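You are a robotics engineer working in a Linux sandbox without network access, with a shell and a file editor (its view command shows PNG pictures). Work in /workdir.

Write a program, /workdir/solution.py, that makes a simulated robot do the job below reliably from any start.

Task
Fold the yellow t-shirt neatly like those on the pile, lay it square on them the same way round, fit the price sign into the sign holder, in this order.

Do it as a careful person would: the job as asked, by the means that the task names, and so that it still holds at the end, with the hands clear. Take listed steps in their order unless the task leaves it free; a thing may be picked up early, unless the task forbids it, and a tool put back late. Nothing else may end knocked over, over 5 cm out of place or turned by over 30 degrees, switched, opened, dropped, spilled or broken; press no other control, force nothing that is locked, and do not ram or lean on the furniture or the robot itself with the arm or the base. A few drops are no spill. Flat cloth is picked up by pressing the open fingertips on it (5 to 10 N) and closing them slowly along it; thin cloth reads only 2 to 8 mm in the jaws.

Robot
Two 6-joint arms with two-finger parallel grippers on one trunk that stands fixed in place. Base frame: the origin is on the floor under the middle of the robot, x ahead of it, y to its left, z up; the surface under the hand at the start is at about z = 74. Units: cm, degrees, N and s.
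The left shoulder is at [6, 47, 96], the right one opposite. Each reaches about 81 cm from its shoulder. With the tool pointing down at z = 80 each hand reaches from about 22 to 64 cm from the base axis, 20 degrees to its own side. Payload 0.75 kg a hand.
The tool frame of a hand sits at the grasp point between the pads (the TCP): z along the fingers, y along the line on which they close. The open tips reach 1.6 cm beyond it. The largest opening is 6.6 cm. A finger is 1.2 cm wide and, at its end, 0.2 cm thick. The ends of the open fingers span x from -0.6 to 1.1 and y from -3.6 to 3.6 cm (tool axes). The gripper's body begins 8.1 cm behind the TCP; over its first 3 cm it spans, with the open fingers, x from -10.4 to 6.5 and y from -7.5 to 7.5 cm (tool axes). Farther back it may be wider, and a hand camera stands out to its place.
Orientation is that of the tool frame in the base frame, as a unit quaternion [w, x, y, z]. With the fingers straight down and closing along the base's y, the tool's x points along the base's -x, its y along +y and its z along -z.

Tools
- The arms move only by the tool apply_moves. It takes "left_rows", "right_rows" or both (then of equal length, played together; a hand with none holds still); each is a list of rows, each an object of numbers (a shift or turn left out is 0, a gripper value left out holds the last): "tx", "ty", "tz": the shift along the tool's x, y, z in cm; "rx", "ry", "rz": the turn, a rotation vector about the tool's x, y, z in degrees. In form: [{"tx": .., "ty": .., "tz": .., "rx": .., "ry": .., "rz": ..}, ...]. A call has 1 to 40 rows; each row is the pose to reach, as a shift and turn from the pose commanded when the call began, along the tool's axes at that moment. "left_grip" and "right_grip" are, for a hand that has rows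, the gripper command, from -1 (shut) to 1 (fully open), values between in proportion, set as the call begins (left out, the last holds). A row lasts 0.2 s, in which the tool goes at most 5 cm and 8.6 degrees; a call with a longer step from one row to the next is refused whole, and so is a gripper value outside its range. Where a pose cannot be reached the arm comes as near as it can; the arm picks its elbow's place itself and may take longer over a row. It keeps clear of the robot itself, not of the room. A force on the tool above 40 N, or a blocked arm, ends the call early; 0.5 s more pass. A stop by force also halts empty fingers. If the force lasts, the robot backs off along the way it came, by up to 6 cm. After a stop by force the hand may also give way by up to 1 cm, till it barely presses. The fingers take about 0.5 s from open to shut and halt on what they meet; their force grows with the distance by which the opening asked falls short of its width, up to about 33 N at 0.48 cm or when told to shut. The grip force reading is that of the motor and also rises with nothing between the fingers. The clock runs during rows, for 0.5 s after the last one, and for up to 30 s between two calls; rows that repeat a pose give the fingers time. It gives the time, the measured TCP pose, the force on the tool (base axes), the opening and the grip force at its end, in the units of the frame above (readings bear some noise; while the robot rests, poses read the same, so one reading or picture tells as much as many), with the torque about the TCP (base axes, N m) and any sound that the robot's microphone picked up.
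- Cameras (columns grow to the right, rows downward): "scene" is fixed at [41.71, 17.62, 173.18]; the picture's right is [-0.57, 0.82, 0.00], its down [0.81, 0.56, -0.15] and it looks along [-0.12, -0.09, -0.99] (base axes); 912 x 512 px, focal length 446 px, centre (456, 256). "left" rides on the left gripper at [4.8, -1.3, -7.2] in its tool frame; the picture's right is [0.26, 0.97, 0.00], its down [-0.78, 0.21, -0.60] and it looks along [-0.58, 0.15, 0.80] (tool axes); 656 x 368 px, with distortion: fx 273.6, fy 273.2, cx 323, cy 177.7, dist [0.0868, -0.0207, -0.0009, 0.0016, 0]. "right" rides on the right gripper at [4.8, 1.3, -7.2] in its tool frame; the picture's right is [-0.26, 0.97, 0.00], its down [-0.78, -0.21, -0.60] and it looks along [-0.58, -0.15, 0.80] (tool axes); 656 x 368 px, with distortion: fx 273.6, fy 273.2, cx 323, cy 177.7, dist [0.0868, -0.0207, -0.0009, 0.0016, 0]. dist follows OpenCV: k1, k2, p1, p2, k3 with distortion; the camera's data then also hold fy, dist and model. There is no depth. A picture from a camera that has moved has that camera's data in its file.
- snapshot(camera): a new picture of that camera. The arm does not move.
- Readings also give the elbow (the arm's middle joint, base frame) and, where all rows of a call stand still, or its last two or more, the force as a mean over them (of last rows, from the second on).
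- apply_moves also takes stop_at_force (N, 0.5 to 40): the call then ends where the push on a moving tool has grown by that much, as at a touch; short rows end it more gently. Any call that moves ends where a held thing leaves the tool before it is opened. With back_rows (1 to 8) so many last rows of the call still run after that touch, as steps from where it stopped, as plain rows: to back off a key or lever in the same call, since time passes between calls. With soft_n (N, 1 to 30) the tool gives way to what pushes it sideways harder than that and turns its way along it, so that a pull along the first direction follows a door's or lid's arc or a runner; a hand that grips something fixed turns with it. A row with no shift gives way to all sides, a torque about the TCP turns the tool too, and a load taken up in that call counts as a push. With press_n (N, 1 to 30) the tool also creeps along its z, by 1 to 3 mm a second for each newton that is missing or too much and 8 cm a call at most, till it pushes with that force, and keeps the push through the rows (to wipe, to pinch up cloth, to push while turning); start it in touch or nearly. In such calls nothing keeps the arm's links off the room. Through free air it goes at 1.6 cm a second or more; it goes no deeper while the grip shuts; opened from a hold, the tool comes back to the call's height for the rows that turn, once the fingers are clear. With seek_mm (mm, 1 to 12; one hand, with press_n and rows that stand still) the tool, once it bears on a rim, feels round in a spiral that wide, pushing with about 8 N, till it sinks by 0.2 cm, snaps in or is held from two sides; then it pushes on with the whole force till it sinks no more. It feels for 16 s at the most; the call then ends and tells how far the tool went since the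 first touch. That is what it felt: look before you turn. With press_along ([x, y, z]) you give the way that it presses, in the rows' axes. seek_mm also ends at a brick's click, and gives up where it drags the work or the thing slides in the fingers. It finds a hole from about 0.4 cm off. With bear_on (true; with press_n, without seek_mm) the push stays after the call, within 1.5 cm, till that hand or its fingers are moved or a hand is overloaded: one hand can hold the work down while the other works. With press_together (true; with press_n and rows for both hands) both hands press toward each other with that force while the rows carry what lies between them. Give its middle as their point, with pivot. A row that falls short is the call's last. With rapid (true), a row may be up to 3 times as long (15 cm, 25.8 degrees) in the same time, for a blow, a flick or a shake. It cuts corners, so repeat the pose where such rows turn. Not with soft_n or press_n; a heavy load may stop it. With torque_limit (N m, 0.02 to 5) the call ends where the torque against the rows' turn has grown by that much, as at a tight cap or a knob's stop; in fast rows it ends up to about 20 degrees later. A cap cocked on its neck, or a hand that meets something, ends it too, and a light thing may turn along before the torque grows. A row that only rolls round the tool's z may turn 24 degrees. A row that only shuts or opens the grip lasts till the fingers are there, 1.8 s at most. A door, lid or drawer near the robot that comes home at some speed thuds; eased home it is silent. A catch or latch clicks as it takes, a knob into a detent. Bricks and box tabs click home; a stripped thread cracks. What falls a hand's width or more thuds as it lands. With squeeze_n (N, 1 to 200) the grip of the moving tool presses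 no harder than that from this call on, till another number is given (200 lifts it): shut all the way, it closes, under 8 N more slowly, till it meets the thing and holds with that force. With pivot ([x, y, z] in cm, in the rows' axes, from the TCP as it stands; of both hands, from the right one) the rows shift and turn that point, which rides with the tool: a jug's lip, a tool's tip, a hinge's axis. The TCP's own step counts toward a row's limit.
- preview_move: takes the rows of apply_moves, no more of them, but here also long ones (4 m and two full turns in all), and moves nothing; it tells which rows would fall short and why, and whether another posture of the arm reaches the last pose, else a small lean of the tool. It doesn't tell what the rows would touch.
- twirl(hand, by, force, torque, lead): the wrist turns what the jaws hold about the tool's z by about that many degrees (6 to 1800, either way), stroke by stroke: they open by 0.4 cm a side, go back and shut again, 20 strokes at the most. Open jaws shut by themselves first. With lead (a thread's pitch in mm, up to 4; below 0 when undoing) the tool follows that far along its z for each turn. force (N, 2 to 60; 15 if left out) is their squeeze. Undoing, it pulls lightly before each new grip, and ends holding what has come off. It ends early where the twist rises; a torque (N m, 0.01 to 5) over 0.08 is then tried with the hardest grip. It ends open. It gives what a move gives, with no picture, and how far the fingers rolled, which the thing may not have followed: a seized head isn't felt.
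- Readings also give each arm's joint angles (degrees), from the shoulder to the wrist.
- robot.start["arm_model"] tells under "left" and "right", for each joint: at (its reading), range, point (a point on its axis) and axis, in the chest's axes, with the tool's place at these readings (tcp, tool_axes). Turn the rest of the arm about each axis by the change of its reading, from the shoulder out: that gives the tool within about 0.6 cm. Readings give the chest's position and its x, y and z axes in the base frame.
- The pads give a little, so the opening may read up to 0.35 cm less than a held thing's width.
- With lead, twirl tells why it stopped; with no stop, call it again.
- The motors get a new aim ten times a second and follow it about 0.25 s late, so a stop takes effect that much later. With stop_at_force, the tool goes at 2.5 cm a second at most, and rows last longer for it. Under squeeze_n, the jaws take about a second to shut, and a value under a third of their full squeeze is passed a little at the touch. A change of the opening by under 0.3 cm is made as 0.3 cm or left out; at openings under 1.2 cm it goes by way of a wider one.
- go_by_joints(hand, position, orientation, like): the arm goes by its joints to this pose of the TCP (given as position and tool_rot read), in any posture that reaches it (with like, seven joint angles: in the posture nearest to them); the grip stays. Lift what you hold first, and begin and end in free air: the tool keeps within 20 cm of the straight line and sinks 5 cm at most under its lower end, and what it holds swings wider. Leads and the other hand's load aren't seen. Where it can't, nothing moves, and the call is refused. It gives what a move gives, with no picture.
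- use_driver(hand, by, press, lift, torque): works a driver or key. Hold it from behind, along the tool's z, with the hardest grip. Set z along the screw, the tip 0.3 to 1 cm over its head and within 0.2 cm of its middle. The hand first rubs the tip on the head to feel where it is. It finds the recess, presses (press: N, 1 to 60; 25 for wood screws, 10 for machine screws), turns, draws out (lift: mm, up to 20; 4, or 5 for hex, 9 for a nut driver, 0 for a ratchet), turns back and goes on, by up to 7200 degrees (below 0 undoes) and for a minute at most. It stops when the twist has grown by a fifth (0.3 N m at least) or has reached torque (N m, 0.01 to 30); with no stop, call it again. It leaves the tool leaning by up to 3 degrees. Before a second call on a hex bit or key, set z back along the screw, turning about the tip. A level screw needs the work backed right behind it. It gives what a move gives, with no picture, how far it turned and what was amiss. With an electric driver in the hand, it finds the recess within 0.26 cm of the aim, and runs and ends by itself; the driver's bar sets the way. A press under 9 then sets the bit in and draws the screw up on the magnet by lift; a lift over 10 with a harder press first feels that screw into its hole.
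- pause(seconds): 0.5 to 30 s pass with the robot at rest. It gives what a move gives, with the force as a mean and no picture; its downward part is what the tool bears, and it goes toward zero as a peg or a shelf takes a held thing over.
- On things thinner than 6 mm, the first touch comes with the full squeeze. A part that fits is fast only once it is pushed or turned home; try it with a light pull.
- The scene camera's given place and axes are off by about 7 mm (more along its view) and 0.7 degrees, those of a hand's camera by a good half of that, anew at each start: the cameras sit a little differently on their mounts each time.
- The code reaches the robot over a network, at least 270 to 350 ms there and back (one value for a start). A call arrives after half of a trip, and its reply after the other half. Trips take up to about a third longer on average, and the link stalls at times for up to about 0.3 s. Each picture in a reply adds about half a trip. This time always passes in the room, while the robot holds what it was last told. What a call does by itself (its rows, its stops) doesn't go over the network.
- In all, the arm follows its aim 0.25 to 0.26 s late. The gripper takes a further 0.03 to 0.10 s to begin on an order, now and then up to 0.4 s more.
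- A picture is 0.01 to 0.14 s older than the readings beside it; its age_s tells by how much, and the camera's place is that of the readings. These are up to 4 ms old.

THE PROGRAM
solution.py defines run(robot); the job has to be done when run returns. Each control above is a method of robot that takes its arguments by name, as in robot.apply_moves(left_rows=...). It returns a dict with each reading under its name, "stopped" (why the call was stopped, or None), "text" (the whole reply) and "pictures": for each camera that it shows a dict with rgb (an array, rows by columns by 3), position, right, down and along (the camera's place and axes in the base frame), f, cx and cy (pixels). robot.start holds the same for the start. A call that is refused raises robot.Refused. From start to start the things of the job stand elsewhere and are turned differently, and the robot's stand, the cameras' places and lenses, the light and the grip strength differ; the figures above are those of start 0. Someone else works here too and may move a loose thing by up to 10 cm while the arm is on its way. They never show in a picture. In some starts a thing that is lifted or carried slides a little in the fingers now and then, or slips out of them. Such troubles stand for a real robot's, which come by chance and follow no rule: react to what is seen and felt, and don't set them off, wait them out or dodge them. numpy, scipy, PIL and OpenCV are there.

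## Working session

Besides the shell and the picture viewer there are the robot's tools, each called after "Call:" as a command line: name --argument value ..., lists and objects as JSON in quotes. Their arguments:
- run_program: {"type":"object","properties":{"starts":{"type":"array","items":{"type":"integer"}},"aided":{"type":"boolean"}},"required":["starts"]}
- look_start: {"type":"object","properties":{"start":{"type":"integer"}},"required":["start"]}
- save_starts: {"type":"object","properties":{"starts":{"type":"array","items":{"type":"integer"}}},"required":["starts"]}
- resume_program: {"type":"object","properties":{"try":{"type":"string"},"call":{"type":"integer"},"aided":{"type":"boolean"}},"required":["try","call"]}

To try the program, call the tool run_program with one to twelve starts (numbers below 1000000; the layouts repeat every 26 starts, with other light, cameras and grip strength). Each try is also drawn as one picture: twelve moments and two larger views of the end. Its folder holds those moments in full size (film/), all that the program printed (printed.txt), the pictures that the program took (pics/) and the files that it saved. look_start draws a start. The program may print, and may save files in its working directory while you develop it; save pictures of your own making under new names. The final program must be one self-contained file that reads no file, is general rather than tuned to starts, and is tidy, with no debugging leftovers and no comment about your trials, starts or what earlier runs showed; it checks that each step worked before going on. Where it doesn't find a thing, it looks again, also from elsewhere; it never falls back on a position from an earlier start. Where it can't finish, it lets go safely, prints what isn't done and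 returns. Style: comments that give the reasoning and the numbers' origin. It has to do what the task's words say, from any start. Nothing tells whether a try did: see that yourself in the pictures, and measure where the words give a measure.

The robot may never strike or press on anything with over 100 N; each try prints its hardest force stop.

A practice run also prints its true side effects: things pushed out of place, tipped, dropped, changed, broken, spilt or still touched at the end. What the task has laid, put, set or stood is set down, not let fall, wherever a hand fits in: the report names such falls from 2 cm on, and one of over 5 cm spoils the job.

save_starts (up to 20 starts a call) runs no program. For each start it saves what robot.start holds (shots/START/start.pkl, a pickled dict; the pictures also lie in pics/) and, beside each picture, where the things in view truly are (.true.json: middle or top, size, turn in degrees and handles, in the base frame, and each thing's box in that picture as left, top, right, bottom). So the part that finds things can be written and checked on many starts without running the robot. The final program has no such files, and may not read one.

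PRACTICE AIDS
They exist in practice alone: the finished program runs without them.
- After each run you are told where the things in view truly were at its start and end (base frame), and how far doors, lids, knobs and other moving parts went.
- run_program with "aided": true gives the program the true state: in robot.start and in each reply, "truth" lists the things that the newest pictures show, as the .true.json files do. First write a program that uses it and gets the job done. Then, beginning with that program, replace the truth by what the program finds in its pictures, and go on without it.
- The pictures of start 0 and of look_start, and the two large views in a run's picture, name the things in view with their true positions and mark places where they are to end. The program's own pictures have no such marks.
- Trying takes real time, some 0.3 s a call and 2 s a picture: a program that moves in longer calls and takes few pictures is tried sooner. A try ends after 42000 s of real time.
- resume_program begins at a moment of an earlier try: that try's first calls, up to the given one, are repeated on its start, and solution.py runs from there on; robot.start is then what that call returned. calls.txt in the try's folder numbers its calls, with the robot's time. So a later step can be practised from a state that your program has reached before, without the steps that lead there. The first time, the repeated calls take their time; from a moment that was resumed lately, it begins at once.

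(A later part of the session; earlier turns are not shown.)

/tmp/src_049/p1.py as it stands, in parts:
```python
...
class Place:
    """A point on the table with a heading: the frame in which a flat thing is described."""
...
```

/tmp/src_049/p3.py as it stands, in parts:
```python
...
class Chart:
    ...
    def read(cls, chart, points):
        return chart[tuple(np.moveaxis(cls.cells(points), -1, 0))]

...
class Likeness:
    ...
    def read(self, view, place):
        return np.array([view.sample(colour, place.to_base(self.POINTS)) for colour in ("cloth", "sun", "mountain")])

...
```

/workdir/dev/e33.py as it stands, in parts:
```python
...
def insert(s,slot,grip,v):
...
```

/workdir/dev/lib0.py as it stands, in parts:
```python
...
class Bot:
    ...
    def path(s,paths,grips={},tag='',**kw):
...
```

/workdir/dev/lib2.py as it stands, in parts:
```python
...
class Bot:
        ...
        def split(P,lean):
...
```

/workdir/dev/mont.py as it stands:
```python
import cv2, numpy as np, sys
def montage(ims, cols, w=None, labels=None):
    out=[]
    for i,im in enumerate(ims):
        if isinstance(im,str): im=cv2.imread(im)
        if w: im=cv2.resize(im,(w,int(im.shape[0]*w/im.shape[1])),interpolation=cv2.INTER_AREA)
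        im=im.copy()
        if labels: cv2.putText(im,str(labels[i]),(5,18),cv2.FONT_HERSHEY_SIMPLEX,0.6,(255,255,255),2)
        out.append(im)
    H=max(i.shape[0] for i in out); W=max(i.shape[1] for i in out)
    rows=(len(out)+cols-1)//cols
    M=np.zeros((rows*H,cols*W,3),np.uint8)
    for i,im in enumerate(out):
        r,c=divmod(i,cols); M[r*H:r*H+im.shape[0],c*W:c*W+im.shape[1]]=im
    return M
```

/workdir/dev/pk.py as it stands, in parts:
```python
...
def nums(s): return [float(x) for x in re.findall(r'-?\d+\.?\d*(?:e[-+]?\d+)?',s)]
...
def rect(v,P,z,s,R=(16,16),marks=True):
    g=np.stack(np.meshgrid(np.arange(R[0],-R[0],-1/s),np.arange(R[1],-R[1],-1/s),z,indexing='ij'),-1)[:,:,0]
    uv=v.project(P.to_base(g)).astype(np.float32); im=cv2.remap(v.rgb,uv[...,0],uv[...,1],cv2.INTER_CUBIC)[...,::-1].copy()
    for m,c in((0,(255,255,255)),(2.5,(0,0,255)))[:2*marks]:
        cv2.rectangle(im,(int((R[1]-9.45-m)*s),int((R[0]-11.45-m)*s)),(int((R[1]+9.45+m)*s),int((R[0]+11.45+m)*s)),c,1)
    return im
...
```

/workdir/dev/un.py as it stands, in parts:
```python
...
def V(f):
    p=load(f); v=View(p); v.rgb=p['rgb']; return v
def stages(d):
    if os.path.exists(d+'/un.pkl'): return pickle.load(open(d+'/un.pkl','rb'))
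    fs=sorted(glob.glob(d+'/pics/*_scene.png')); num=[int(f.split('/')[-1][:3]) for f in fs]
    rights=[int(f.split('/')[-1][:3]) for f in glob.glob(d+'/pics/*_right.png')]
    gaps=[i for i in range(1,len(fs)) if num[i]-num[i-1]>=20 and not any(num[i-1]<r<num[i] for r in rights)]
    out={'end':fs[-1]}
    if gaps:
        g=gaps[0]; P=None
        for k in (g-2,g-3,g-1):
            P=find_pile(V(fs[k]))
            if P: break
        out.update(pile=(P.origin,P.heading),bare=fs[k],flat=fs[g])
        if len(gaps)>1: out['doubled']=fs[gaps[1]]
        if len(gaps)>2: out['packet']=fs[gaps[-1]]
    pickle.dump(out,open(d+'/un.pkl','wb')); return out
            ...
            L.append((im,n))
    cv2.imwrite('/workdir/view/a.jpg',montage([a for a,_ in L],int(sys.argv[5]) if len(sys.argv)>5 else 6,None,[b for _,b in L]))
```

```bash
cd /workdir; cat > dev/cp.py <<'EOF'
"""crease pinches in DEV logs"""
import sys; sys.path.insert(0,'/workdir/dev')
from pk import *
for run in sys.argv[1:]:
  for d in sorted(glob.glob(f'runs/{run}_start*')):
    try: L=open(d+'/log.txt').read().split('\n')
    except FileNotFoundError: continue
    K=[i for i,l in enumerate(L) if l.startswith('COLLAR')]
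    if not K: continue
    k=K[0]; out=[]; dd=L[k-1].split(') ')[-1].split(']')[0]
    for l in L[k:]:
        if l.startswith('GRIP'): out.append(l.split()[1][0]+'%.2f'%nums(l)[-2])
        if l.startswith('HEM '): h=nums(l); out.append('HEM(%.0f %.1f %.2f)'%tuple(h[:3]))
        if l.startswith('   REL'): r=nums(l); out.append('-> hem %.0f,%.0f %.0f,%.0f neck %.1f,%.1f'%(*r[:4],*r[8:10])); break
    print(run,d.split('start')[1].ljust(3),dd.ljust(13),*out)
EOF
python3 dev/cp.py 039 040 043 046 048
```

```text
039 107 [-1.42  1.13  r0.29 l0.34 HEM(26 5.9 0.29) -> hem 6,-1 7,-2 neck 8.8,0.5
039 112 [-0.66  1.67  r0.32 l0.32 HEM(19 5.1 0.32) r0.63 HEM(19 9.3 0.63) -> hem 8,4 8,-7 neck 9.0,1.3
039 117 [-0.27  1.3   r0.35 l0.38 HEM(23 6.6 0.35) r0.46 HEM(23 7.5 0.45) -> hem 8,2 8,-9 neck 8.8,-1.4
039 120 [0.02 1.44    r0.31 l0.21 HEM(7 0.8 0.29) r0.36 HEM(7 0.3 0.35) r0.35 HEM(7 0.1 0.34) r0.36 -> hem 11,4 10,-6 neck 11.9,-1.2
039 121 [-0.71  0.08  r0.27 l0.23 HEM(20 5.8 0.27) r0.34 HEM(20 5.9 0.34) r0.38 HEM(20 7.1 0.38) -> hem 8,6 8,-7 neck 9.1,1.2
039 122 [-1.53  0.09  r0.43 l0.26 HEM(27 6.4 0.43) -> hem 10,6 10,-6 neck 8.9,-0.2
039 123 [-1.73  1.22  r0.38 l0.23 HEM(15 2.6 0.38) -> hem 8,0 6,-3 neck 10.3,-0.7
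039 125 [0.06 1.97    r0.34 l0.42 HEM(15 5.7 0.34) r0.42 HEM(15 5.8 0.42) -> hem 6,5 8,-6 neck 9.0,-0.8
039 127 [-0.77  0.14  r0.36 l0.32 HEM(26 5.2 0.36) -> hem 9,5 9,-7 neck 8.8,0.9
039 135 [-0.17  0.5   r0.29 l0.23 HEM(31 5.2 0.29) -> hem 6,-2 8,-3 neck 10.9,-0.1
040 108 [-1.04  0.56  r0.27 l0.25 HEM(28 5.4 0.27) -> hem 8,0 7,-3 neck 8.3,-0.4
040 110 [-1.31 -0.41  r0.32 l0.29 HEM(24 7.3 0.31) r0.43 HEM(24 9.2 0.42) -> hem 8,-1 9,-8 neck 7.6,0.7
040 112 [-0.4   0.99  r0.38 l0.19 HEM(25 6.9 0.36) -> hem 6,-2 8,-4 neck 8.8,2.3
040 113 [-0.37  1.11  r0.42 l0.28 HEM(15 2.4 0.40) -> hem 9,4 10,-7 neck 10.2,-0.0
040 117 [-0.65  1.48  r0.42 l0.37 HEM(27 5.1 0.42) -> hem 10,3 8,-4 neck 8.8,0.3
040 118 [-0.81  1.6   r0.28 l0.32 HEM(22 8.9 0.28) r0.39 HEM(22 8.3 0.38) -> hem 7,5 9,-7 neck 7.9,2.3
040 119 [-0.53  1.84  r0.33 l0.26 HEM(15 3.6 0.33) r0.42 HEM(15 5.6 0.42) -> hem 11,4 9,-4 neck 10.3,0.3
040 122 [-0.84  1.05  r0.38 l0.31 HEM(21 5.4 0.36) -> hem 9,4 10,-3 neck 9.0,0.7
040 123 [-1.53  2.12  r0.28 l0.33 HEM(18 5.4 0.25) r0.40 HEM(18 5.1 0.40) -> hem 6,-2 8,-5 neck 7.9,0.5
040 124 [-0.69  1.55  r0.41 l0.34 HEM(17 2.4 0.39) -> hem 6,-0 9,-9 neck 9.1,0.1
040 126 [-0.02  0.82  r0.26 l0.20 HEM(17 2.7 0.26) r0.26 HEM(17 3.7 0.23) r0.35 HEM(17 4.7 0.35) r0.26 -> hem 11,4 10,-6 neck 8.2,3.1
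040 135 [0.08 0.61    r0.39 l0.32 HEM(23 5.1 0.38) -> hem 9,2 10,-4 neck 8.5,0.6
043 157 [-2.51  0.93  r0.26 l0.00 l0.34 HEM(27 4.6 0.26) -> hem 10,1 9,-1 neck 9.1,0.3
043 158 [-0.22 -0.37  r0.33 l0.29 HEM(19 6.7 0.31) r0.42 HEM(19 7.0 0.42) -> hem 7,2 10,-8 neck 9.5,0.1
043 160 [-0.16  1.29  r0.31 l0.41 HEM(13 7.2 0.31) r0.27 HEM(13 6.1 0.24) r0.41 HEM(13 6.4 0.37) -> hem 9,3 8,-4 neck 10.3,-2.4
043 161 [-0.61  1.49  r0.27 l0.30 HEM(19 5.4 0.27) r0.27 HEM(19 6.2 0.27) r0.39 HEM(19 7.2 0.39) -> hem 10,4 8,-6 neck 8.8,1.2
043 169 [-0.58  1.61  r0.40 l0.29 HEM(26 4.7 0.38) -> hem 10,1 9,-4 neck 10.1,-0.5
043 172 [ 0.18 -0.54  r0.31 l0.29 HEM(25 5.1 0.31) -> hem 5,2 8,-1 neck 9.4,-0.4
043 173 [-0.08 -0.58  r0.38 l0.32 HEM(21 5.6 0.38) -> hem 10,8 9,-6 neck 9.7,0.6
043 174 [-0.63  2.44  r0.53 l0.00 l0.16 HEM(8 0.0 0.49) -> hem 10,-0 9,-9 neck 11.4,-0.3
043 175 [0.19 1.9     r0.36 l0.29 HEM(8 0.0 0.34) r0.34 HEM(8 0.0 0.29) r0.53 HEM(8 0.0 0.50) -> hem 4,-0 7,-9 neck 9.7,-1.3
043 180 [-0.83  2.01  r0.40 l0.20 HEM(19 7.0 0.40) -> hem 12,-1 8,-1 neck 12.9,-0.7
043 181 [-0.36  1.28  r0.44 l0.24 HEM(15 1.0 0.44)
043 199 [-0.26  1.11  r0.38 l0.19 HEM(11 2.0 0.38) -> hem 11,5 8,-3 neck 10.5,-0.1
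046 210 [-0.25  0.83  r0.38 l0.35 HEM(16 4.9 0.38) -> hem 10,2 10,-4 neck 10.3,0.2
046 212 [-0.77  1.92  r0.41 l0.44 HEM(20 5.9 0.41) -> hem 9,2 10,-4 neck 8.3,-1.7
046 213 [-0.38 -0.58  r0.29 l0.23 l0.23 l0.26 HEM(0 0.0 0.29) r0.32 HEM(0 0.0 0.32) r0.67 HEM(0 0.0 0.64) -> hem 12,0 10,-5 neck 12.5,-0.4
046 216 [-0.91  1.57  r0.29 l0.32 HEM(28 9.9 0.29) -> hem 8,-0 7,-1 neck 9.3,1.3
046 217 [-0.39  1.18  r0.35 l0.32 HEM(14 2.8 0.35) r0.38 HEM(14 4.6 0.38) -> hem 10,2 9,-7 neck 9.1,1.3
046 221 [-2.27  1.97  r0.39 l0.27 HEM(32 4.4 0.39) -> hem 6,-2 8,-4 neck 8.5,-0.5
046 224 [-0.74  2.01  r0.32 l0.29 HEM(17 6.7 0.31) r0.46 HEM(17 6.6 0.45) -> hem 7,2 7,-7 neck 10.2,-0.8
046 225 [-0.61  0.18  r0.38 l0.32 HEM(22 3.5 0.38) -> hem 9,5 10,-4 neck 9.8,0.6
046 226 [-0.77  1.61  r0.38 l0.32 HEM(18 7.2 0.38) -> hem 11,4 8,-1 neck 9.6,-0.4
046 227 [-0.59  1.17  r0.38 l0.35 HEM(29 3.8 0.35) -> hem 9,2 9,-3 neck 9.4,-0.4
046 231 [-0.77  1.01  r0.27 l0.30 HEM(18 1.6 0.27) r0.27 HEM(18 2.1 0.27) r0.34 HEM(18 3.4 0.34) r0.27 -> hem 9,2 9,-8 neck 7.8,2.2
046 233 [-0.29  1.02  r0.30 l0.30 HEM(20 2.9 0.30) r0.42 HEM(20 4.4 0.42) -> hem 11,4 9,-7 neck 9.5,1.1
048 246 [-0.53 -0.97  r0.28 l0.24 HEM(26 4.9 0.28) -> hem 11,2 8,-8 neck 4.3,-2.5
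048 249 [-0.79  1.41  r0.40 l0.20 l0.20 l0.24 HEM(22 5.1 0.40) -> hem 13,0 8,-4 neck 10.3,0.1
048 250 [-2.71 -0.23  r0.47 l0.29 HEM(33 10.2 0.47) -> hem 11,1 10,-8 neck -2.7,1.9
048 251 [-0.59  0.83  r0.31 l0.31 HEM(19 4.4 0.31) -> hem 6,-2 8,-2 neck 9.5,0.5
048 253 [0.14 1.81    r0.40 l0.28 HEM(9 0.6 0.40) -> hem 8,1 10,-7 neck 10.2,0.0
048 256 [-0.16  0.91  r0.39 l0.37 HEM(0 0.0 0.39) -> hem 8,3 9,-4 neck 9.4,0.6
048 259 [-0.86 -0.85  r0.34 l0.30 HEM(23 2.5 0.30) -> hem 5,-1 8,-1 neck 8.9,1.4
048 261 [-0.55  0.37  r0.36 l0.31 HEM(25 5.3 0.36) -> hem 10,5 9,-6 neck 9.3,0.9
048 268 [-0.63 -0.42  r0.26 l0.36 HEM(21 6.6 0.23) -> hem 10,1 9,-4 neck 3.9,-0.7
048 270 [-0.82  0.74  r0.40 l0.34 HEM(20 1.8 0.38) -> hem 5,1 9,-9 neck 8.2,-0.0
048 287 [-1.36  1.72  r0.35 l0.00 l0.00 l0.00 l0.00 -> hem 16,16 10,-10 neck 10.6,3.8
```

```bash
cd /workdir; ls runs/049_start302/pics/*.png | tr '\n' ' ' | sed 's#runs/049_start302/pics/##g'; python3 - <<'EOF'
import sys; sys.path.insert(0,'/workdir/dev')
from un import *
d='/workdir/runs/049_start302'; S=stages(d); P=Place(*S['pile']); fs=sorted(glob.glob(d+'/pics/*_scene.png')); i=fs.index(S['doubled'])
print(P.origin,P.heading)
L=[(rect(V(f),P,79,11,(22,22)),f[-13:]) for f in [S['bare']]+fs[i+1:i+6]]
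cv2.imwrite('/workdir/view/a.jpg',montage([a for a,_ in L],3,None,[b for _,b in L]))
EOF
```

```text
000_left.png 000_right.png 000_scene.png 003_scene.png 006_scene.png 008_scene.png 010_scene.png 012_scene.png 017_scene.png 018_scene.png 019_scene.png 022_right.png 025_scene.png 027_scene.png 038_scene.png 041_scene.png 051_scene.png 052_scene.png 055_scene.png 083_scene.png 085_scene.png 117_scene.png 118_scene.png 120_scene.png 145_scene.png 169_scene.png 179_scene.png 180_scene.png 186_right.png 192_right.png 226_right.png [56.78537108 -4.64971325  0.        ] 2.8098426267956933
```

View /workdir/view/a.jpg

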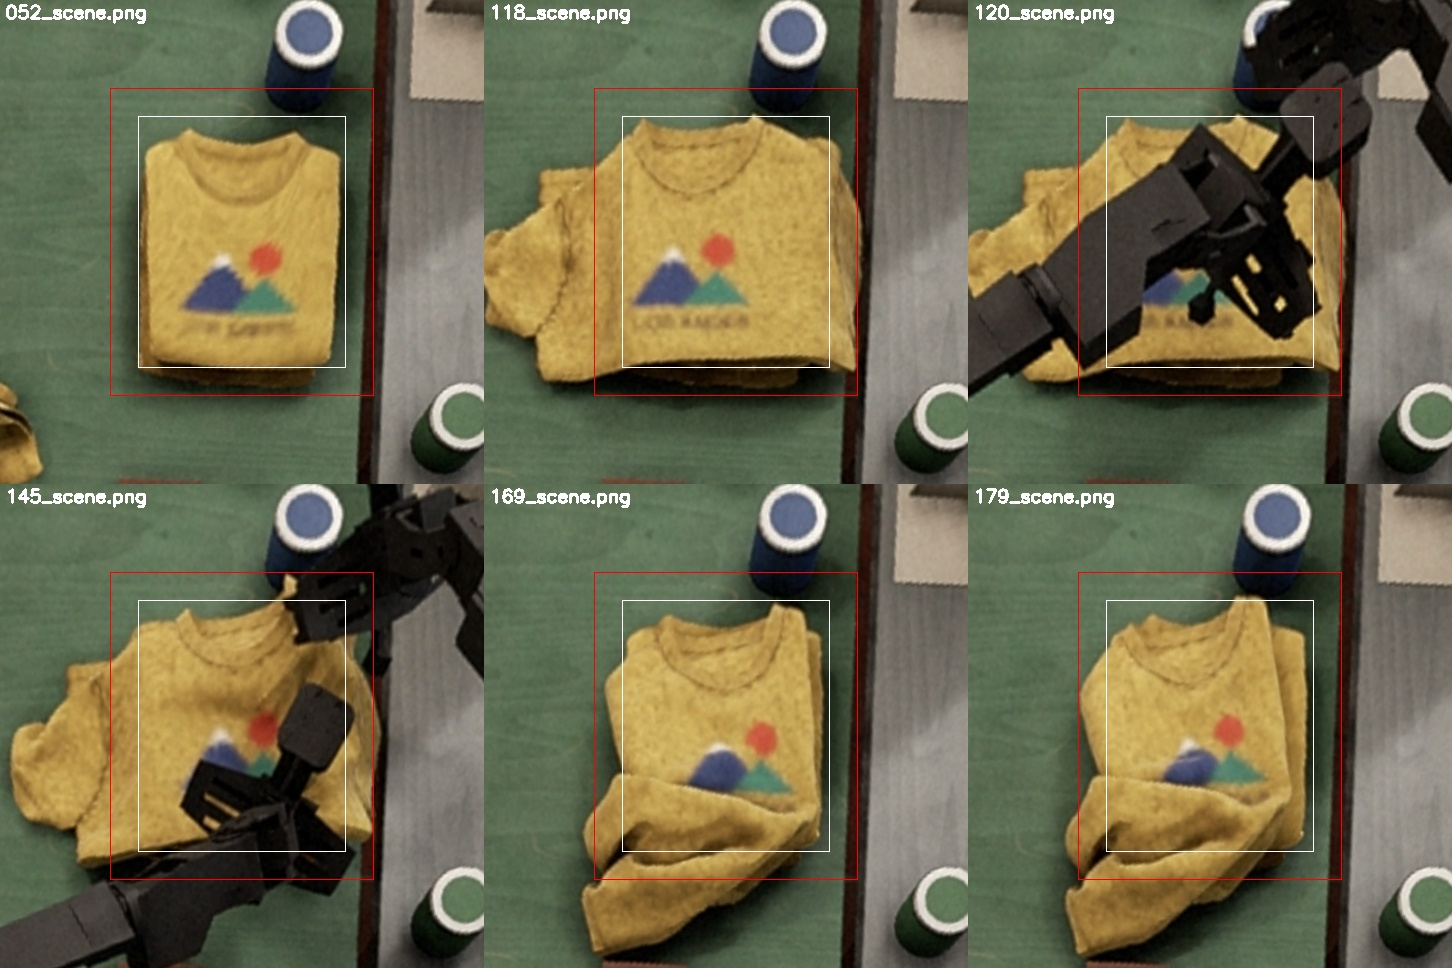

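```bash
cd /workdir; cat dev/hh.py; python3 dev/hm.py 043 046 048 | grep -A1 -v "area" | grep -v "^--" | cut -c1-150
```

```text
"""hh.py run "starts": pictures between doubled and packet in the pile frame"""
import sys; sys.path.insert(0,'/workdir/dev')
from un import *
L=[]
for n in sys.argv[2].split():
    d=f'/workdir/runs/{sys.argv[1]}_start{n}'; S=stages(d); P=Place(*S['pile']); fs=sorted(glob.glob(d+'/pics/*_scene.png'))
    i,j=fs.index(S['doubled']),fs.index(S['packet'])
    for f in [fs[i]]+fs[i+2:j]: L.append((rect(V(f),P,77,8,(20,28)),n+' '+f.split('/')[-1][:3]))
cv2.imwrite('/workdir/view/a.jpg',montage([a for a,_ in L],4,None,[b for _,b in L]))
043 157 hemL [ 23.3  11.9] hemR [ 23.6 -14.3] neck [20.8 -0.5] [0. 0.] 0.067 => neck off 0.1, hem 10.5 8.8, neck 9.1
        area  27 bared  4.6 thick 0.26 up 6.3 dL [ 0.7 -0.5] dR [-1.4  1.7  5.4] zR 80.2 dneck [-0.8 -1.4  2.7] PASS
043 158 hemL [ 19.0  14.8] hemR [ 20.4 -12.9] neck [21.0 -0.8] [-0.2 -0.2] 0.06 => neck off 0.5, hem 7.0 9.8, neck 9.5
        area  19 bared  6.7 thick 0.31 up 7.4 dL [ 0.1 -1.7] dR [-1.2  2.8  8.1] zR 82.9 dneck [-1.2 -2.0  3.5] fail
043 160 hemL [ 20.5  11.3] hemR [ 17.5 -17.1] neck [20.4 -1.7] [-0.4 -0.2] 0.061 => neck off -1.4, hem 8.9 7.8, neck 10.3
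        area  13 bared  7.2 thick 0.31 up 6.3 dL [ 0.7 -2.7] dR [-0.3  0.9  1.9] zR 77.8 dneck [-1.1 -3.5  4.8] fail
043 161 hemL [ 19.1  14.4] hemR [ 21.2 -14.8] neck [20.9 -0.4] [-0.2  0. ] 0.058 => neck off 0.7, hem 10.1 7.9, neck 8.8
        area  19 bared  5.4 thick 0.27 up 6.8 dL [-0.6 -0.8] dR [-1.7  5.1  4.7] zR 81.2 dneck [-1.5 -1.2  3.0] fail
043 169 hemL [ 20.2  15.0] hemR [ 22.3 -15.0] neck [21.1 -0.9] [-0.2 -0.2] 0.056 => neck off -0.3, hem 10.4 8.9, neck 10.1
        area  26 bared  4.7 thick 0.38 up 6.3 dL [ 0.4 -1.3] dR [-3.7  4.0  3.5] zR 80.9 dneck [-1.2 -1.8  3.0] PASS
043 172 hemL [ 19.8  14.7] hemR [ 20.1 -13.3] neck [20.3 -0.5] [-0.6 -0.2] 0.06 => neck off -1.1, hem 5.2 7.5, neck 9.4
        area  25 bared  5.1 thick 0.31 up 6.5 dL [ 0.1 -1.5] dR [-0.9  1.7  6.1] zR 81.1 dneck [-1.0 -2.1  2.8] PASS
043 173 hemL [ 18.9  14.7] hemR [ 20.5 -12.6] neck [20.4 -0.1] [-0.  0.] 0.066 => neck off -1.0, hem 9.5 9.3, neck 9.7
        area  21 bared  5.6 thick 0.38 up 6.5 dL [ 1.5 -2.2] dR [-1.4  1.3  8.3] zR 83.2 dneck [-0.8 -3.0  2.6] PASS
043 174 hemL [ 16.0  18.1] hemR [20.3 -9.9] neck [21.2 -0.8] [-0.6 -0.4] 0.054 => neck off -0.5, hem 10.5 9.0, neck 11.4
        area   8 bared  0.0 thick 0.49 up 6.1 dL [ 1.7 -1.6] dR [-2.9  1.1  5.9] zR 85.0 dneck [-0.7 -3.0  2.5] PASS
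043 175 hemL [ 13.5  16.8] hemR [ 20.6 -12.9] neck [21.8 -1.4] [-0.2 -0.2] 0.046 => neck off -0.9, hem 3.7 7.0, neck 9.7
        area   8 bared  0.0 thick 0.34 up 6.3 dL [ 1.2 -1.8] dR [-3.6  1.9  5.4] zR 84.1 dneck [-1.0 -3.4  2.6] fail
043 180 hemL [ 21.0  12.9] hemR [ 21.0 -17.0] neck [21.6 -0.6] [-0.2  0.2] 0.064 => neck off 0.1, hem 11.5 8.4, neck 12.9
        area  19 bared  7.0 thick 0.40 up 6.5 dL [-0.2 -1.4] dR [-2.2  6.1  2.0] zR 80.2 dneck [-1.2 -2.1  2.8] PASS
043 181 hemL [ 18.4  13.5] hemR [ 20.8 -15.6] neck [20.5 -0.3] [-0.2  0.2] 0.068 
        area  15 bared  1.0 thick 0.44 up 6.0 dL [ 0.7 -0.5] dR [-1.8  6.2  2.2] zR 80.4 dneck [-0.8 -1.9  2.3] PASS
043 199 hemL [ 19.0  11.5] hemR [ 19.1 -16.2] neck [20.2 -0.5] [-0.2  0.2] 0.063 => neck off -2.5, hem 10.8 8.1, neck 10.5
        area  11 bared  2.0 thick 0.38 up 6.3 dL [ 0.1 -0.3] dR [-2.5  6.8  2.3] zR 78.9 dneck [-0.6 -2.2  2.5] PASS
046 210 hemL [ 17.8   9.9] hemR [ 22.3 -13.4] neck [21.7 -1.0] [-0.4 -0.2] 0.063 => neck off -0.3, hem 9.7 10.2, neck 10.3
        area  16 bared  4.9 thick 0.38 up 8.6 dL [ 1.1 -1.2] dR [-2.2  3.2  7.6] zR 83.8 dneck [-0.9 -2.0  4.3] PASS
046 212 hemL [ 19.4  13.5] hemR [ 22.7 -16.0] neck [20.1 -1.6] [-0.6  0. ] 0.06 => neck off -1.4, hem 9.0 10.4, neck 8.3
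        area  20 bared  5.9 thick 0.41 up 6.4 dL [-0.0 -1.4] dR [-4.4  6.3  1.3] zR 78.9 dneck [-1.2 -2.0  2.6] PASS
046 213 hemL [ 19.1  16.4] hemR [ 22.1 -11.7] neck [ 21.6   1.0] [0.  0.2] 0.04 => neck off -0.5, hem 12.0 10.2, neck 12.5
        area   0 bared  0.0 thick 0.29 up 6.7 dL [-1.1 -1.1] dR [-2.5  2.3  7.1] zR 83.3 dneck [-2.4 -0.9  3.7] fail
046 216 hemL [ 21.8  14.0] hemR [ 22.2 -15.8] neck [20.8 -0.2] [-0.6  0. ] 0.068 => neck off 0.5, hem 8.2 7.4, neck 9.3
        area  28 bared  9.9 thick 0.29 up 6.9 dL [ 0.2 -2.0] dR [-2.5  5.0  2.9] zR 80.4 dneck [-1.2 -2.3  2.4] PASS
046 217 hemL [ 19.0  13.7] hemR [ 20.9 -15.4] neck [20.6 -0.4] [0. 0.] 0.056 => neck off 1.8, hem 9.6 9.0, neck 9.1
        area  14 bared  2.8 thick 0.35 up 6.2 dL [-0.6 -1.0] dR [-1.4  4.1  3.8] zR 81.3 dneck [-1.0 -1.4  2.6] fail
046 221 hemL [ 18.5  18.4] hemR [ 25.9 -11.1] neck [21.9 -1.0] [-0.4 -1. ] 0.055 => neck off -2.1, hem 5.7 8.3, neck 8.5
        area  32 bared  4.4 thick 0.39 up 6.5 dL [ 0.8 -1.8] dR [-5.6 -0.2  2.0] zR 80.2 dneck [-1.7 -1.7  3.7] PASS
046 224 hemL [ 19.4  14.3] hemR [ 20.6 -15.5] neck [22.3 -1.3] [-0.  -0.4] 0.063 => neck off -0.8, hem 6.7 7.3, neck 10.2
        area  17 bared  6.7 thick 0.31 up 6.1 dL [-0.7 -1.2] dR [-4.1  6.3  0.8] zR 80.6 dneck [-1.2 -1.6  2.7] fail
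046 225 hemL [ 19.2  14.8] hemR [ 20.9 -13.0] neck [ 20.8   0.2] [-0.2  0.2] 0.066 => neck off -0.8, hem 9.3 9.5, neck 9.8
        area  22 bared  3.5 thick 0.38 up 6.4 dL [ 0.1 -1.0] dR [-1.9  2.6  5.8] zR 81.3 dneck [-1.1 -1.7  2.4] PASS
046 226 hemL [ 21.6  12.2] hemR [ 19.0 -15.8] neck [ 20.8   0.3] [-0.2  0.2] 0.059 => neck off 0.2, hem 11.2 8.3, neck 9.6
        area  18 bared  7.2 thick 0.38 up 5.8 dL [ 0.2 -1.4] dR [-0.2  3.3  3.7] zR 78.7 dneck [-0.8 -2.1  2.2] PASS
046 227 hemL [ 19.8  15.3] hemR [ 22.5 -14.9] neck [21.0 -1.2] [ 0.  -0.4] 0.059 => neck off -1.4, hem 9.3 9.3, neck 9.4
        area  29 bared  3.8 thick 0.35 up 6.4 dL [ 0.4 -1.1] dR [-5.2  6.1  2.3] zR 80.3 dneck [-1.3 -1.7  3.0] PASS
046 231 hemL [ 17.4  15.4] hemR [ 22.4 -13.9] neck [20.7 -0.3] [-0.  -0.4] 0.057 => neck off 2.6, hem 9.1 8.9, neck 7.8
        area  18 bared  1.6 thick 0.27 up 6.1 dL [ 0.2 -0.6] dR [-4.8  5.4  2.7] zR 80.6 dneck [-1.2 -2.2  2.7] fail
046 233 hemL [ 18.0  15.7] hemR [ 21.8 -14.2] neck [20.2 -0.3] [-0.2  0. ] 0.065 => neck off 0.2, hem 10.8 9.1, neck 9.5
        area  20 bared  2.9 thick 0.30 up 6.2 dL [ 0.4 -1.1] dR [-1.9  4.1  5.0] zR 82.5 dneck [-1.1 -2.1  2.3] fail
048 246 hemL [ 19.8  14.8] hemR [ 20.6 -14.4] neck [14.4 -5.0] [2.6 2.4] 0.003 => neck off -2.1, hem 10.8 7.6, neck 4.3
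        area  26 bared  4.9 thick 0.28 up 6.2 dL [ 0.6 -1.3] dR [-2.4  3.7  4.8] zR 82.2 dneck [-0.8 -0.9  3.2] PASS
048 249 hemL [ 20.2  14.5] hemR [ 22.4 -15.4] neck [21.1 -1.0] [-0.4 -0.4] 0.064 => neck off -0.2, hem 12.8 7.5, neck 10.3
        area  22 bared  5.1 thick 0.40 up 6.6 dL [ 1.1 -1.4] dR [-3.6  4.9  2.6] zR 80.5 dneck [-0.7 -1.9  3.1] PASS
048 250 hemL [ 18.9  18.0] hemR [ 24.6 -11.5] neck [ 9.9  1.5] [-2.6 -1.4] 0.005 => neck off 1.5, hem 10.8 10.3, neck -2.7
        area  33 bared 10.2 thick 0.47 up 8.3 dL [ 2.5 -3.8] dR [-2.8  1.9  7.1] zR 85.5 dneck [ 0.4 -2.2  2.0] PASS
048 251 hemL [ 18.8  14.8] hemR [ 21.1 -14.9] neck [ 20.7   0.6] [-0.2  0.6] 0.054 => neck off 1.5, hem 5.8 7.5, neck 9.5
        area  19 bared  4.4 thick 0.31 up 6.2 dL [-0.3 -0.8] dR [-2.5  4.6  3.0] zR 80.9 dneck [-1.2 -1.8  2.1] fail
048 253 hemL [ 17.7  15.4] hemR [ 20.9 -14.8] neck [21.4 -0.7] [ 0.  -0.4] 0.065 => neck off -0.6, hem 7.5 9.5, neck 10.2
        area   9 bared  0.6 thick 0.40 up 6.3 dL [ 0.4 -0.8] dR [-2.3  4.0  4.3] zR 83.1 dneck [-1.0 -2.2  2.7] PASS
048 256 hemL [ 18.5  14.6] hemR [ 20.0 -14.1] neck [20.3 -0.2] [-0.  -0.2] 0.041 => neck off -1.0, hem 8.1 9.3, neck 9.4
        area   0 bared  0.0 thick 0.39 up 6.2 dL [-0.6 -1.3] dR [-2.6  4.4  5.4] zR 81.3 dneck [-1.2 -1.7  2.7] PASS
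048 259 hemL [ 18.5  14.8] hemR [ 20.7 -13.3] neck [ 20.0   1.1] [-0.2  0.8] 0.055 => neck off 1.7, hem 5.0 8.5, neck 8.9
        area  23 bared  2.5 thick 0.30 up 5.8 dL [ 0.7 -0.8] dR [-0.4  2.1  5.1] zR 80.3 dneck [-0.9 -1.4  2.4] fail
048 261 hemL [ 20.2  14.4] hemR [ 20.7 -13.3] neck [ 19.9   0.7] [0.  0.2] 0.066 => neck off 0.9, hem 10.3 9.2, neck 9.3
        area  25 bared  5.3 thick 0.36 up 6.1 dL [ 0.7 -1.4] dR [-2.1  3.6  4.9] zR 79.9 dneck [-0.9 -1.9  2.5] PASS
048 268 hemL [ 20.5  14.5] hemR [ 20.2 -16.1] neck [15.6 -4.8] [2.8 2.8] 0.008 => neck off -0.9, hem 9.6 9.4, neck 3.9
        area  21 bared  6.6 thick 0.23 up 7.1 dL [ 0.8 -1.9] dR [-2.3  5.7  2.5] zR 80.5 dneck [-1.4 -0.4  4.5] fail
048 270 hemL [ 18.3  16.3] hemR [ 22.1 -13.7] neck [20.8 -0.3] [0. 0.] 0.068 => neck off 0.6, hem 5.0 9.0, neck 8.2
        area  20 bared  1.8 thick 0.38 up 6.1 dL [ 0.1 -0.9] dR [-2.7  4.3  4.9] zR 82.2 dneck [-0.9 -1.9  2.3] PASS
```

```bash
cd /workdir; cat dev/ed.py; cat mk.sh final.sh; cat dev/e34.py; sed -n '/^def attempt/,$p' src/p6.py; cat dev/mock.py | head -70
```

```text
def P(f): return f if '/' in f else f'/workdir/src/{f}.py'
def sub(f,a,b,n=1):
    f=P(f); s=open(f).read(); assert s.count(a)>=1,(f,a[:50]); open(f,'w').write(s.replace(a,b,n))
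def between(f,a,b,new):
    f=P(f); s=open(f).read(); i=s.index(a); j=s.index(b,i) if b else len(s); open(f,'w').write(s[:i]+new+s[j:])
#!/bin/sh
cd /workdir; cat src/p1.py src/p2.py src/p3.py src/p4.py src/p5.py src/p6.py src/dev.py dev/$1.py > solution.py
#!/bin/sh
cd /workdir; cat src/p1.py src/p2.py src/p3.py src/p4.py src/p5.py src/p6.py | grep -v '#DEV' > ${1:-solution.py}

Job.inspect=lambda s:None
Job.peek=lambda s:None
Job.forced=False
def force(s,what,count):
    if s.forced or (what=='flat')!=(s.room.holder.origin[0]<36): return False
    s.forced=True; log('FORCED',what); return True
Job.force=force
def main(robot):
    job=Job(robot); job.survey()
    job.attempt('fold',job.fold_shirt)
    P=job.room.pile; k=job.search(lambda v:find_packet(v,P))
    if k:
        d=(1.8,-1.2,-9) if int(P.origin[0]*10)%2 else (-1.3,1.5,8)
        log('SPOIL',d); job.slide_packet(k,Place(k(d[0],d[1]),k.heading+d[2])); state(job,'spoilt',P)
        job.attempt('square',job.square_packet); state(job,'last',P)
"""kinematic dry run of solution.py: catches code errors and over-long rows"""
import sys,os,json,pickle,runpy,copy,numpy as np
from scipy.spatial.transform import Rotation as Rot
class Refused(Exception): pass
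class Mock:
    Refused=Refused
    def __init__(s,n):
        s.start=pickle.load(open(f'/workdir/shots/{n}/start.pkl','rb')); T={}
        for c in ('scene','left','right'):
            for t in json.load(open(f'/workdir/shots/{n}/pics/000_{c}.true.json'))['things']: T[(t['name'],str(t.get('centre')))]=t
        import glob; sys.path.insert(0,'/workdir/dev'); from tops import load
        for d in sorted(glob.glob(f'/workdir/runs/0[2-9][0-9]_start{n}')):
            F=sorted(glob.glob(d+'/pics/*_scene.png'))
            if int(d.split('/')[-1][:3]) in (23,24,25,26) and len(F)>1: s.start['pictures']['scene']=load(F[1])
        s.start['truth']=list(T.values()); s.st={k:v for k,v in s.start.items() if k not in('pictures','arm_model')}; s.st['text']=''
    def apply_moves(s,**k):
        st=s.st=dict(s.st); f=3 if k.get('rapid') else 1; L=set()
        for h in('left','right'):
            if h+'_rows' not in k: continue
            rows=k[h+'_rows']; assert 1<=len(rows)<=40; L.add(len(rows))
            q=st[h+'_tool_rot']; R=Rot.from_quat([*q[1:],q[0]]); t0=np.zeros(3); r0=Rot.identity()
            for r in rows:
                t=np.array([r.get(a,0) for a in('tx','ty','tz')]); rr=Rot.from_rotvec([r.get(a,0) for a in('rx','ry','rz')],degrees=True)
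                assert np.linalg.norm(t-t0)<=5*f+1e-3,('step',h,t-t0); assert np.degrees((r0.inv()*rr).magnitude())<=8.6*f+1e-3,('turn',h,np.degrees((r0.inv()*rr).magnitude()))
                t0,r0=t,rr
            st[h+'_position']=np.round(np.array(st[h+'_position'])+R.apply(t0),2).tolist(); q=(R*r0).as_quat(); st[h+'_tool_rot']=[q[3],*q[:3]]
            if h+'_grip' in k: assert -1<=k[h+'_grip']<=1; st[h+'_opening']=round(max(1.0,(k[h+'_grip']+1)*3.3),2); st[h+'_grip_force']=20*(k[h+'_grip']<-.99)
        assert len(L)==1; st['clock']=round(st['clock']+L.pop()*.2+.9,1)
        return dict(st,pictures={})
    def snapshot(s,camera): return dict(s.st,pictures={camera:s.start['pictures'][camera]})
    def go_by_joints(s,hand,position,orientation,like):
        s.st=dict(s.st); s.st[hand+'_position']=position; s.st[hand+'_tool_rot']=orientation; return dict(s.st,pictures={})
    def pause(s,seconds): return dict(s.st,pictures={})
def patch(G):
    Job,Place,fp=G['Job'],G['Place'],G['find_pile']
    G['find_flat']=lambda v,g:g; G['find_doubled']=lambda v,g:g
    G['find_pile']=lambda v,near=None: near or fp(v); G['Likeness'].find=lambda s,v,near: near; G['fit_closely']=lambda v,p,*l:(p,l[0])
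    sh,fs=Job.slide_heap,Job.find_shirt
    def slide(s,m,sp,goal):
        cloth=s.find_shirt(); sh(s,m,sp,goal); r,l=sp['right'],sp['left']; s.fake=goal+Rot.from_euler('z',-100-G['heading_of'](r-l),degrees=True).apply(cloth-r)
    def find(s):
        if hasattr(s,'fake'): s.look_again(); return s.fake
        s.look_again(); return G['loose_cloth'](s.last_view,s.home)
    Job.slide_heap,Job.find_shirt=slide,find; Job.calibrate=lambda s:None; Job.disturbed=lambda s:False
if __name__=='__main__':
    os.makedirs('/tmp/mock',exist_ok=True); os.chdir('/tmp/mock')
    for n in sys.argv[1:]:
        m=Mock(int(n)); G={}; exec(compile(open('/workdir/solution.py').read(),'solution.py','exec'),G); patch(G); G['run'](m)
        print(n,'ok',m.st['clock'],[l.strip() for l in open('log.txt') if 'REACH' in l or 'Error' in l or 'GAP' in l] if os.path.exists('log.txt') else '')
```

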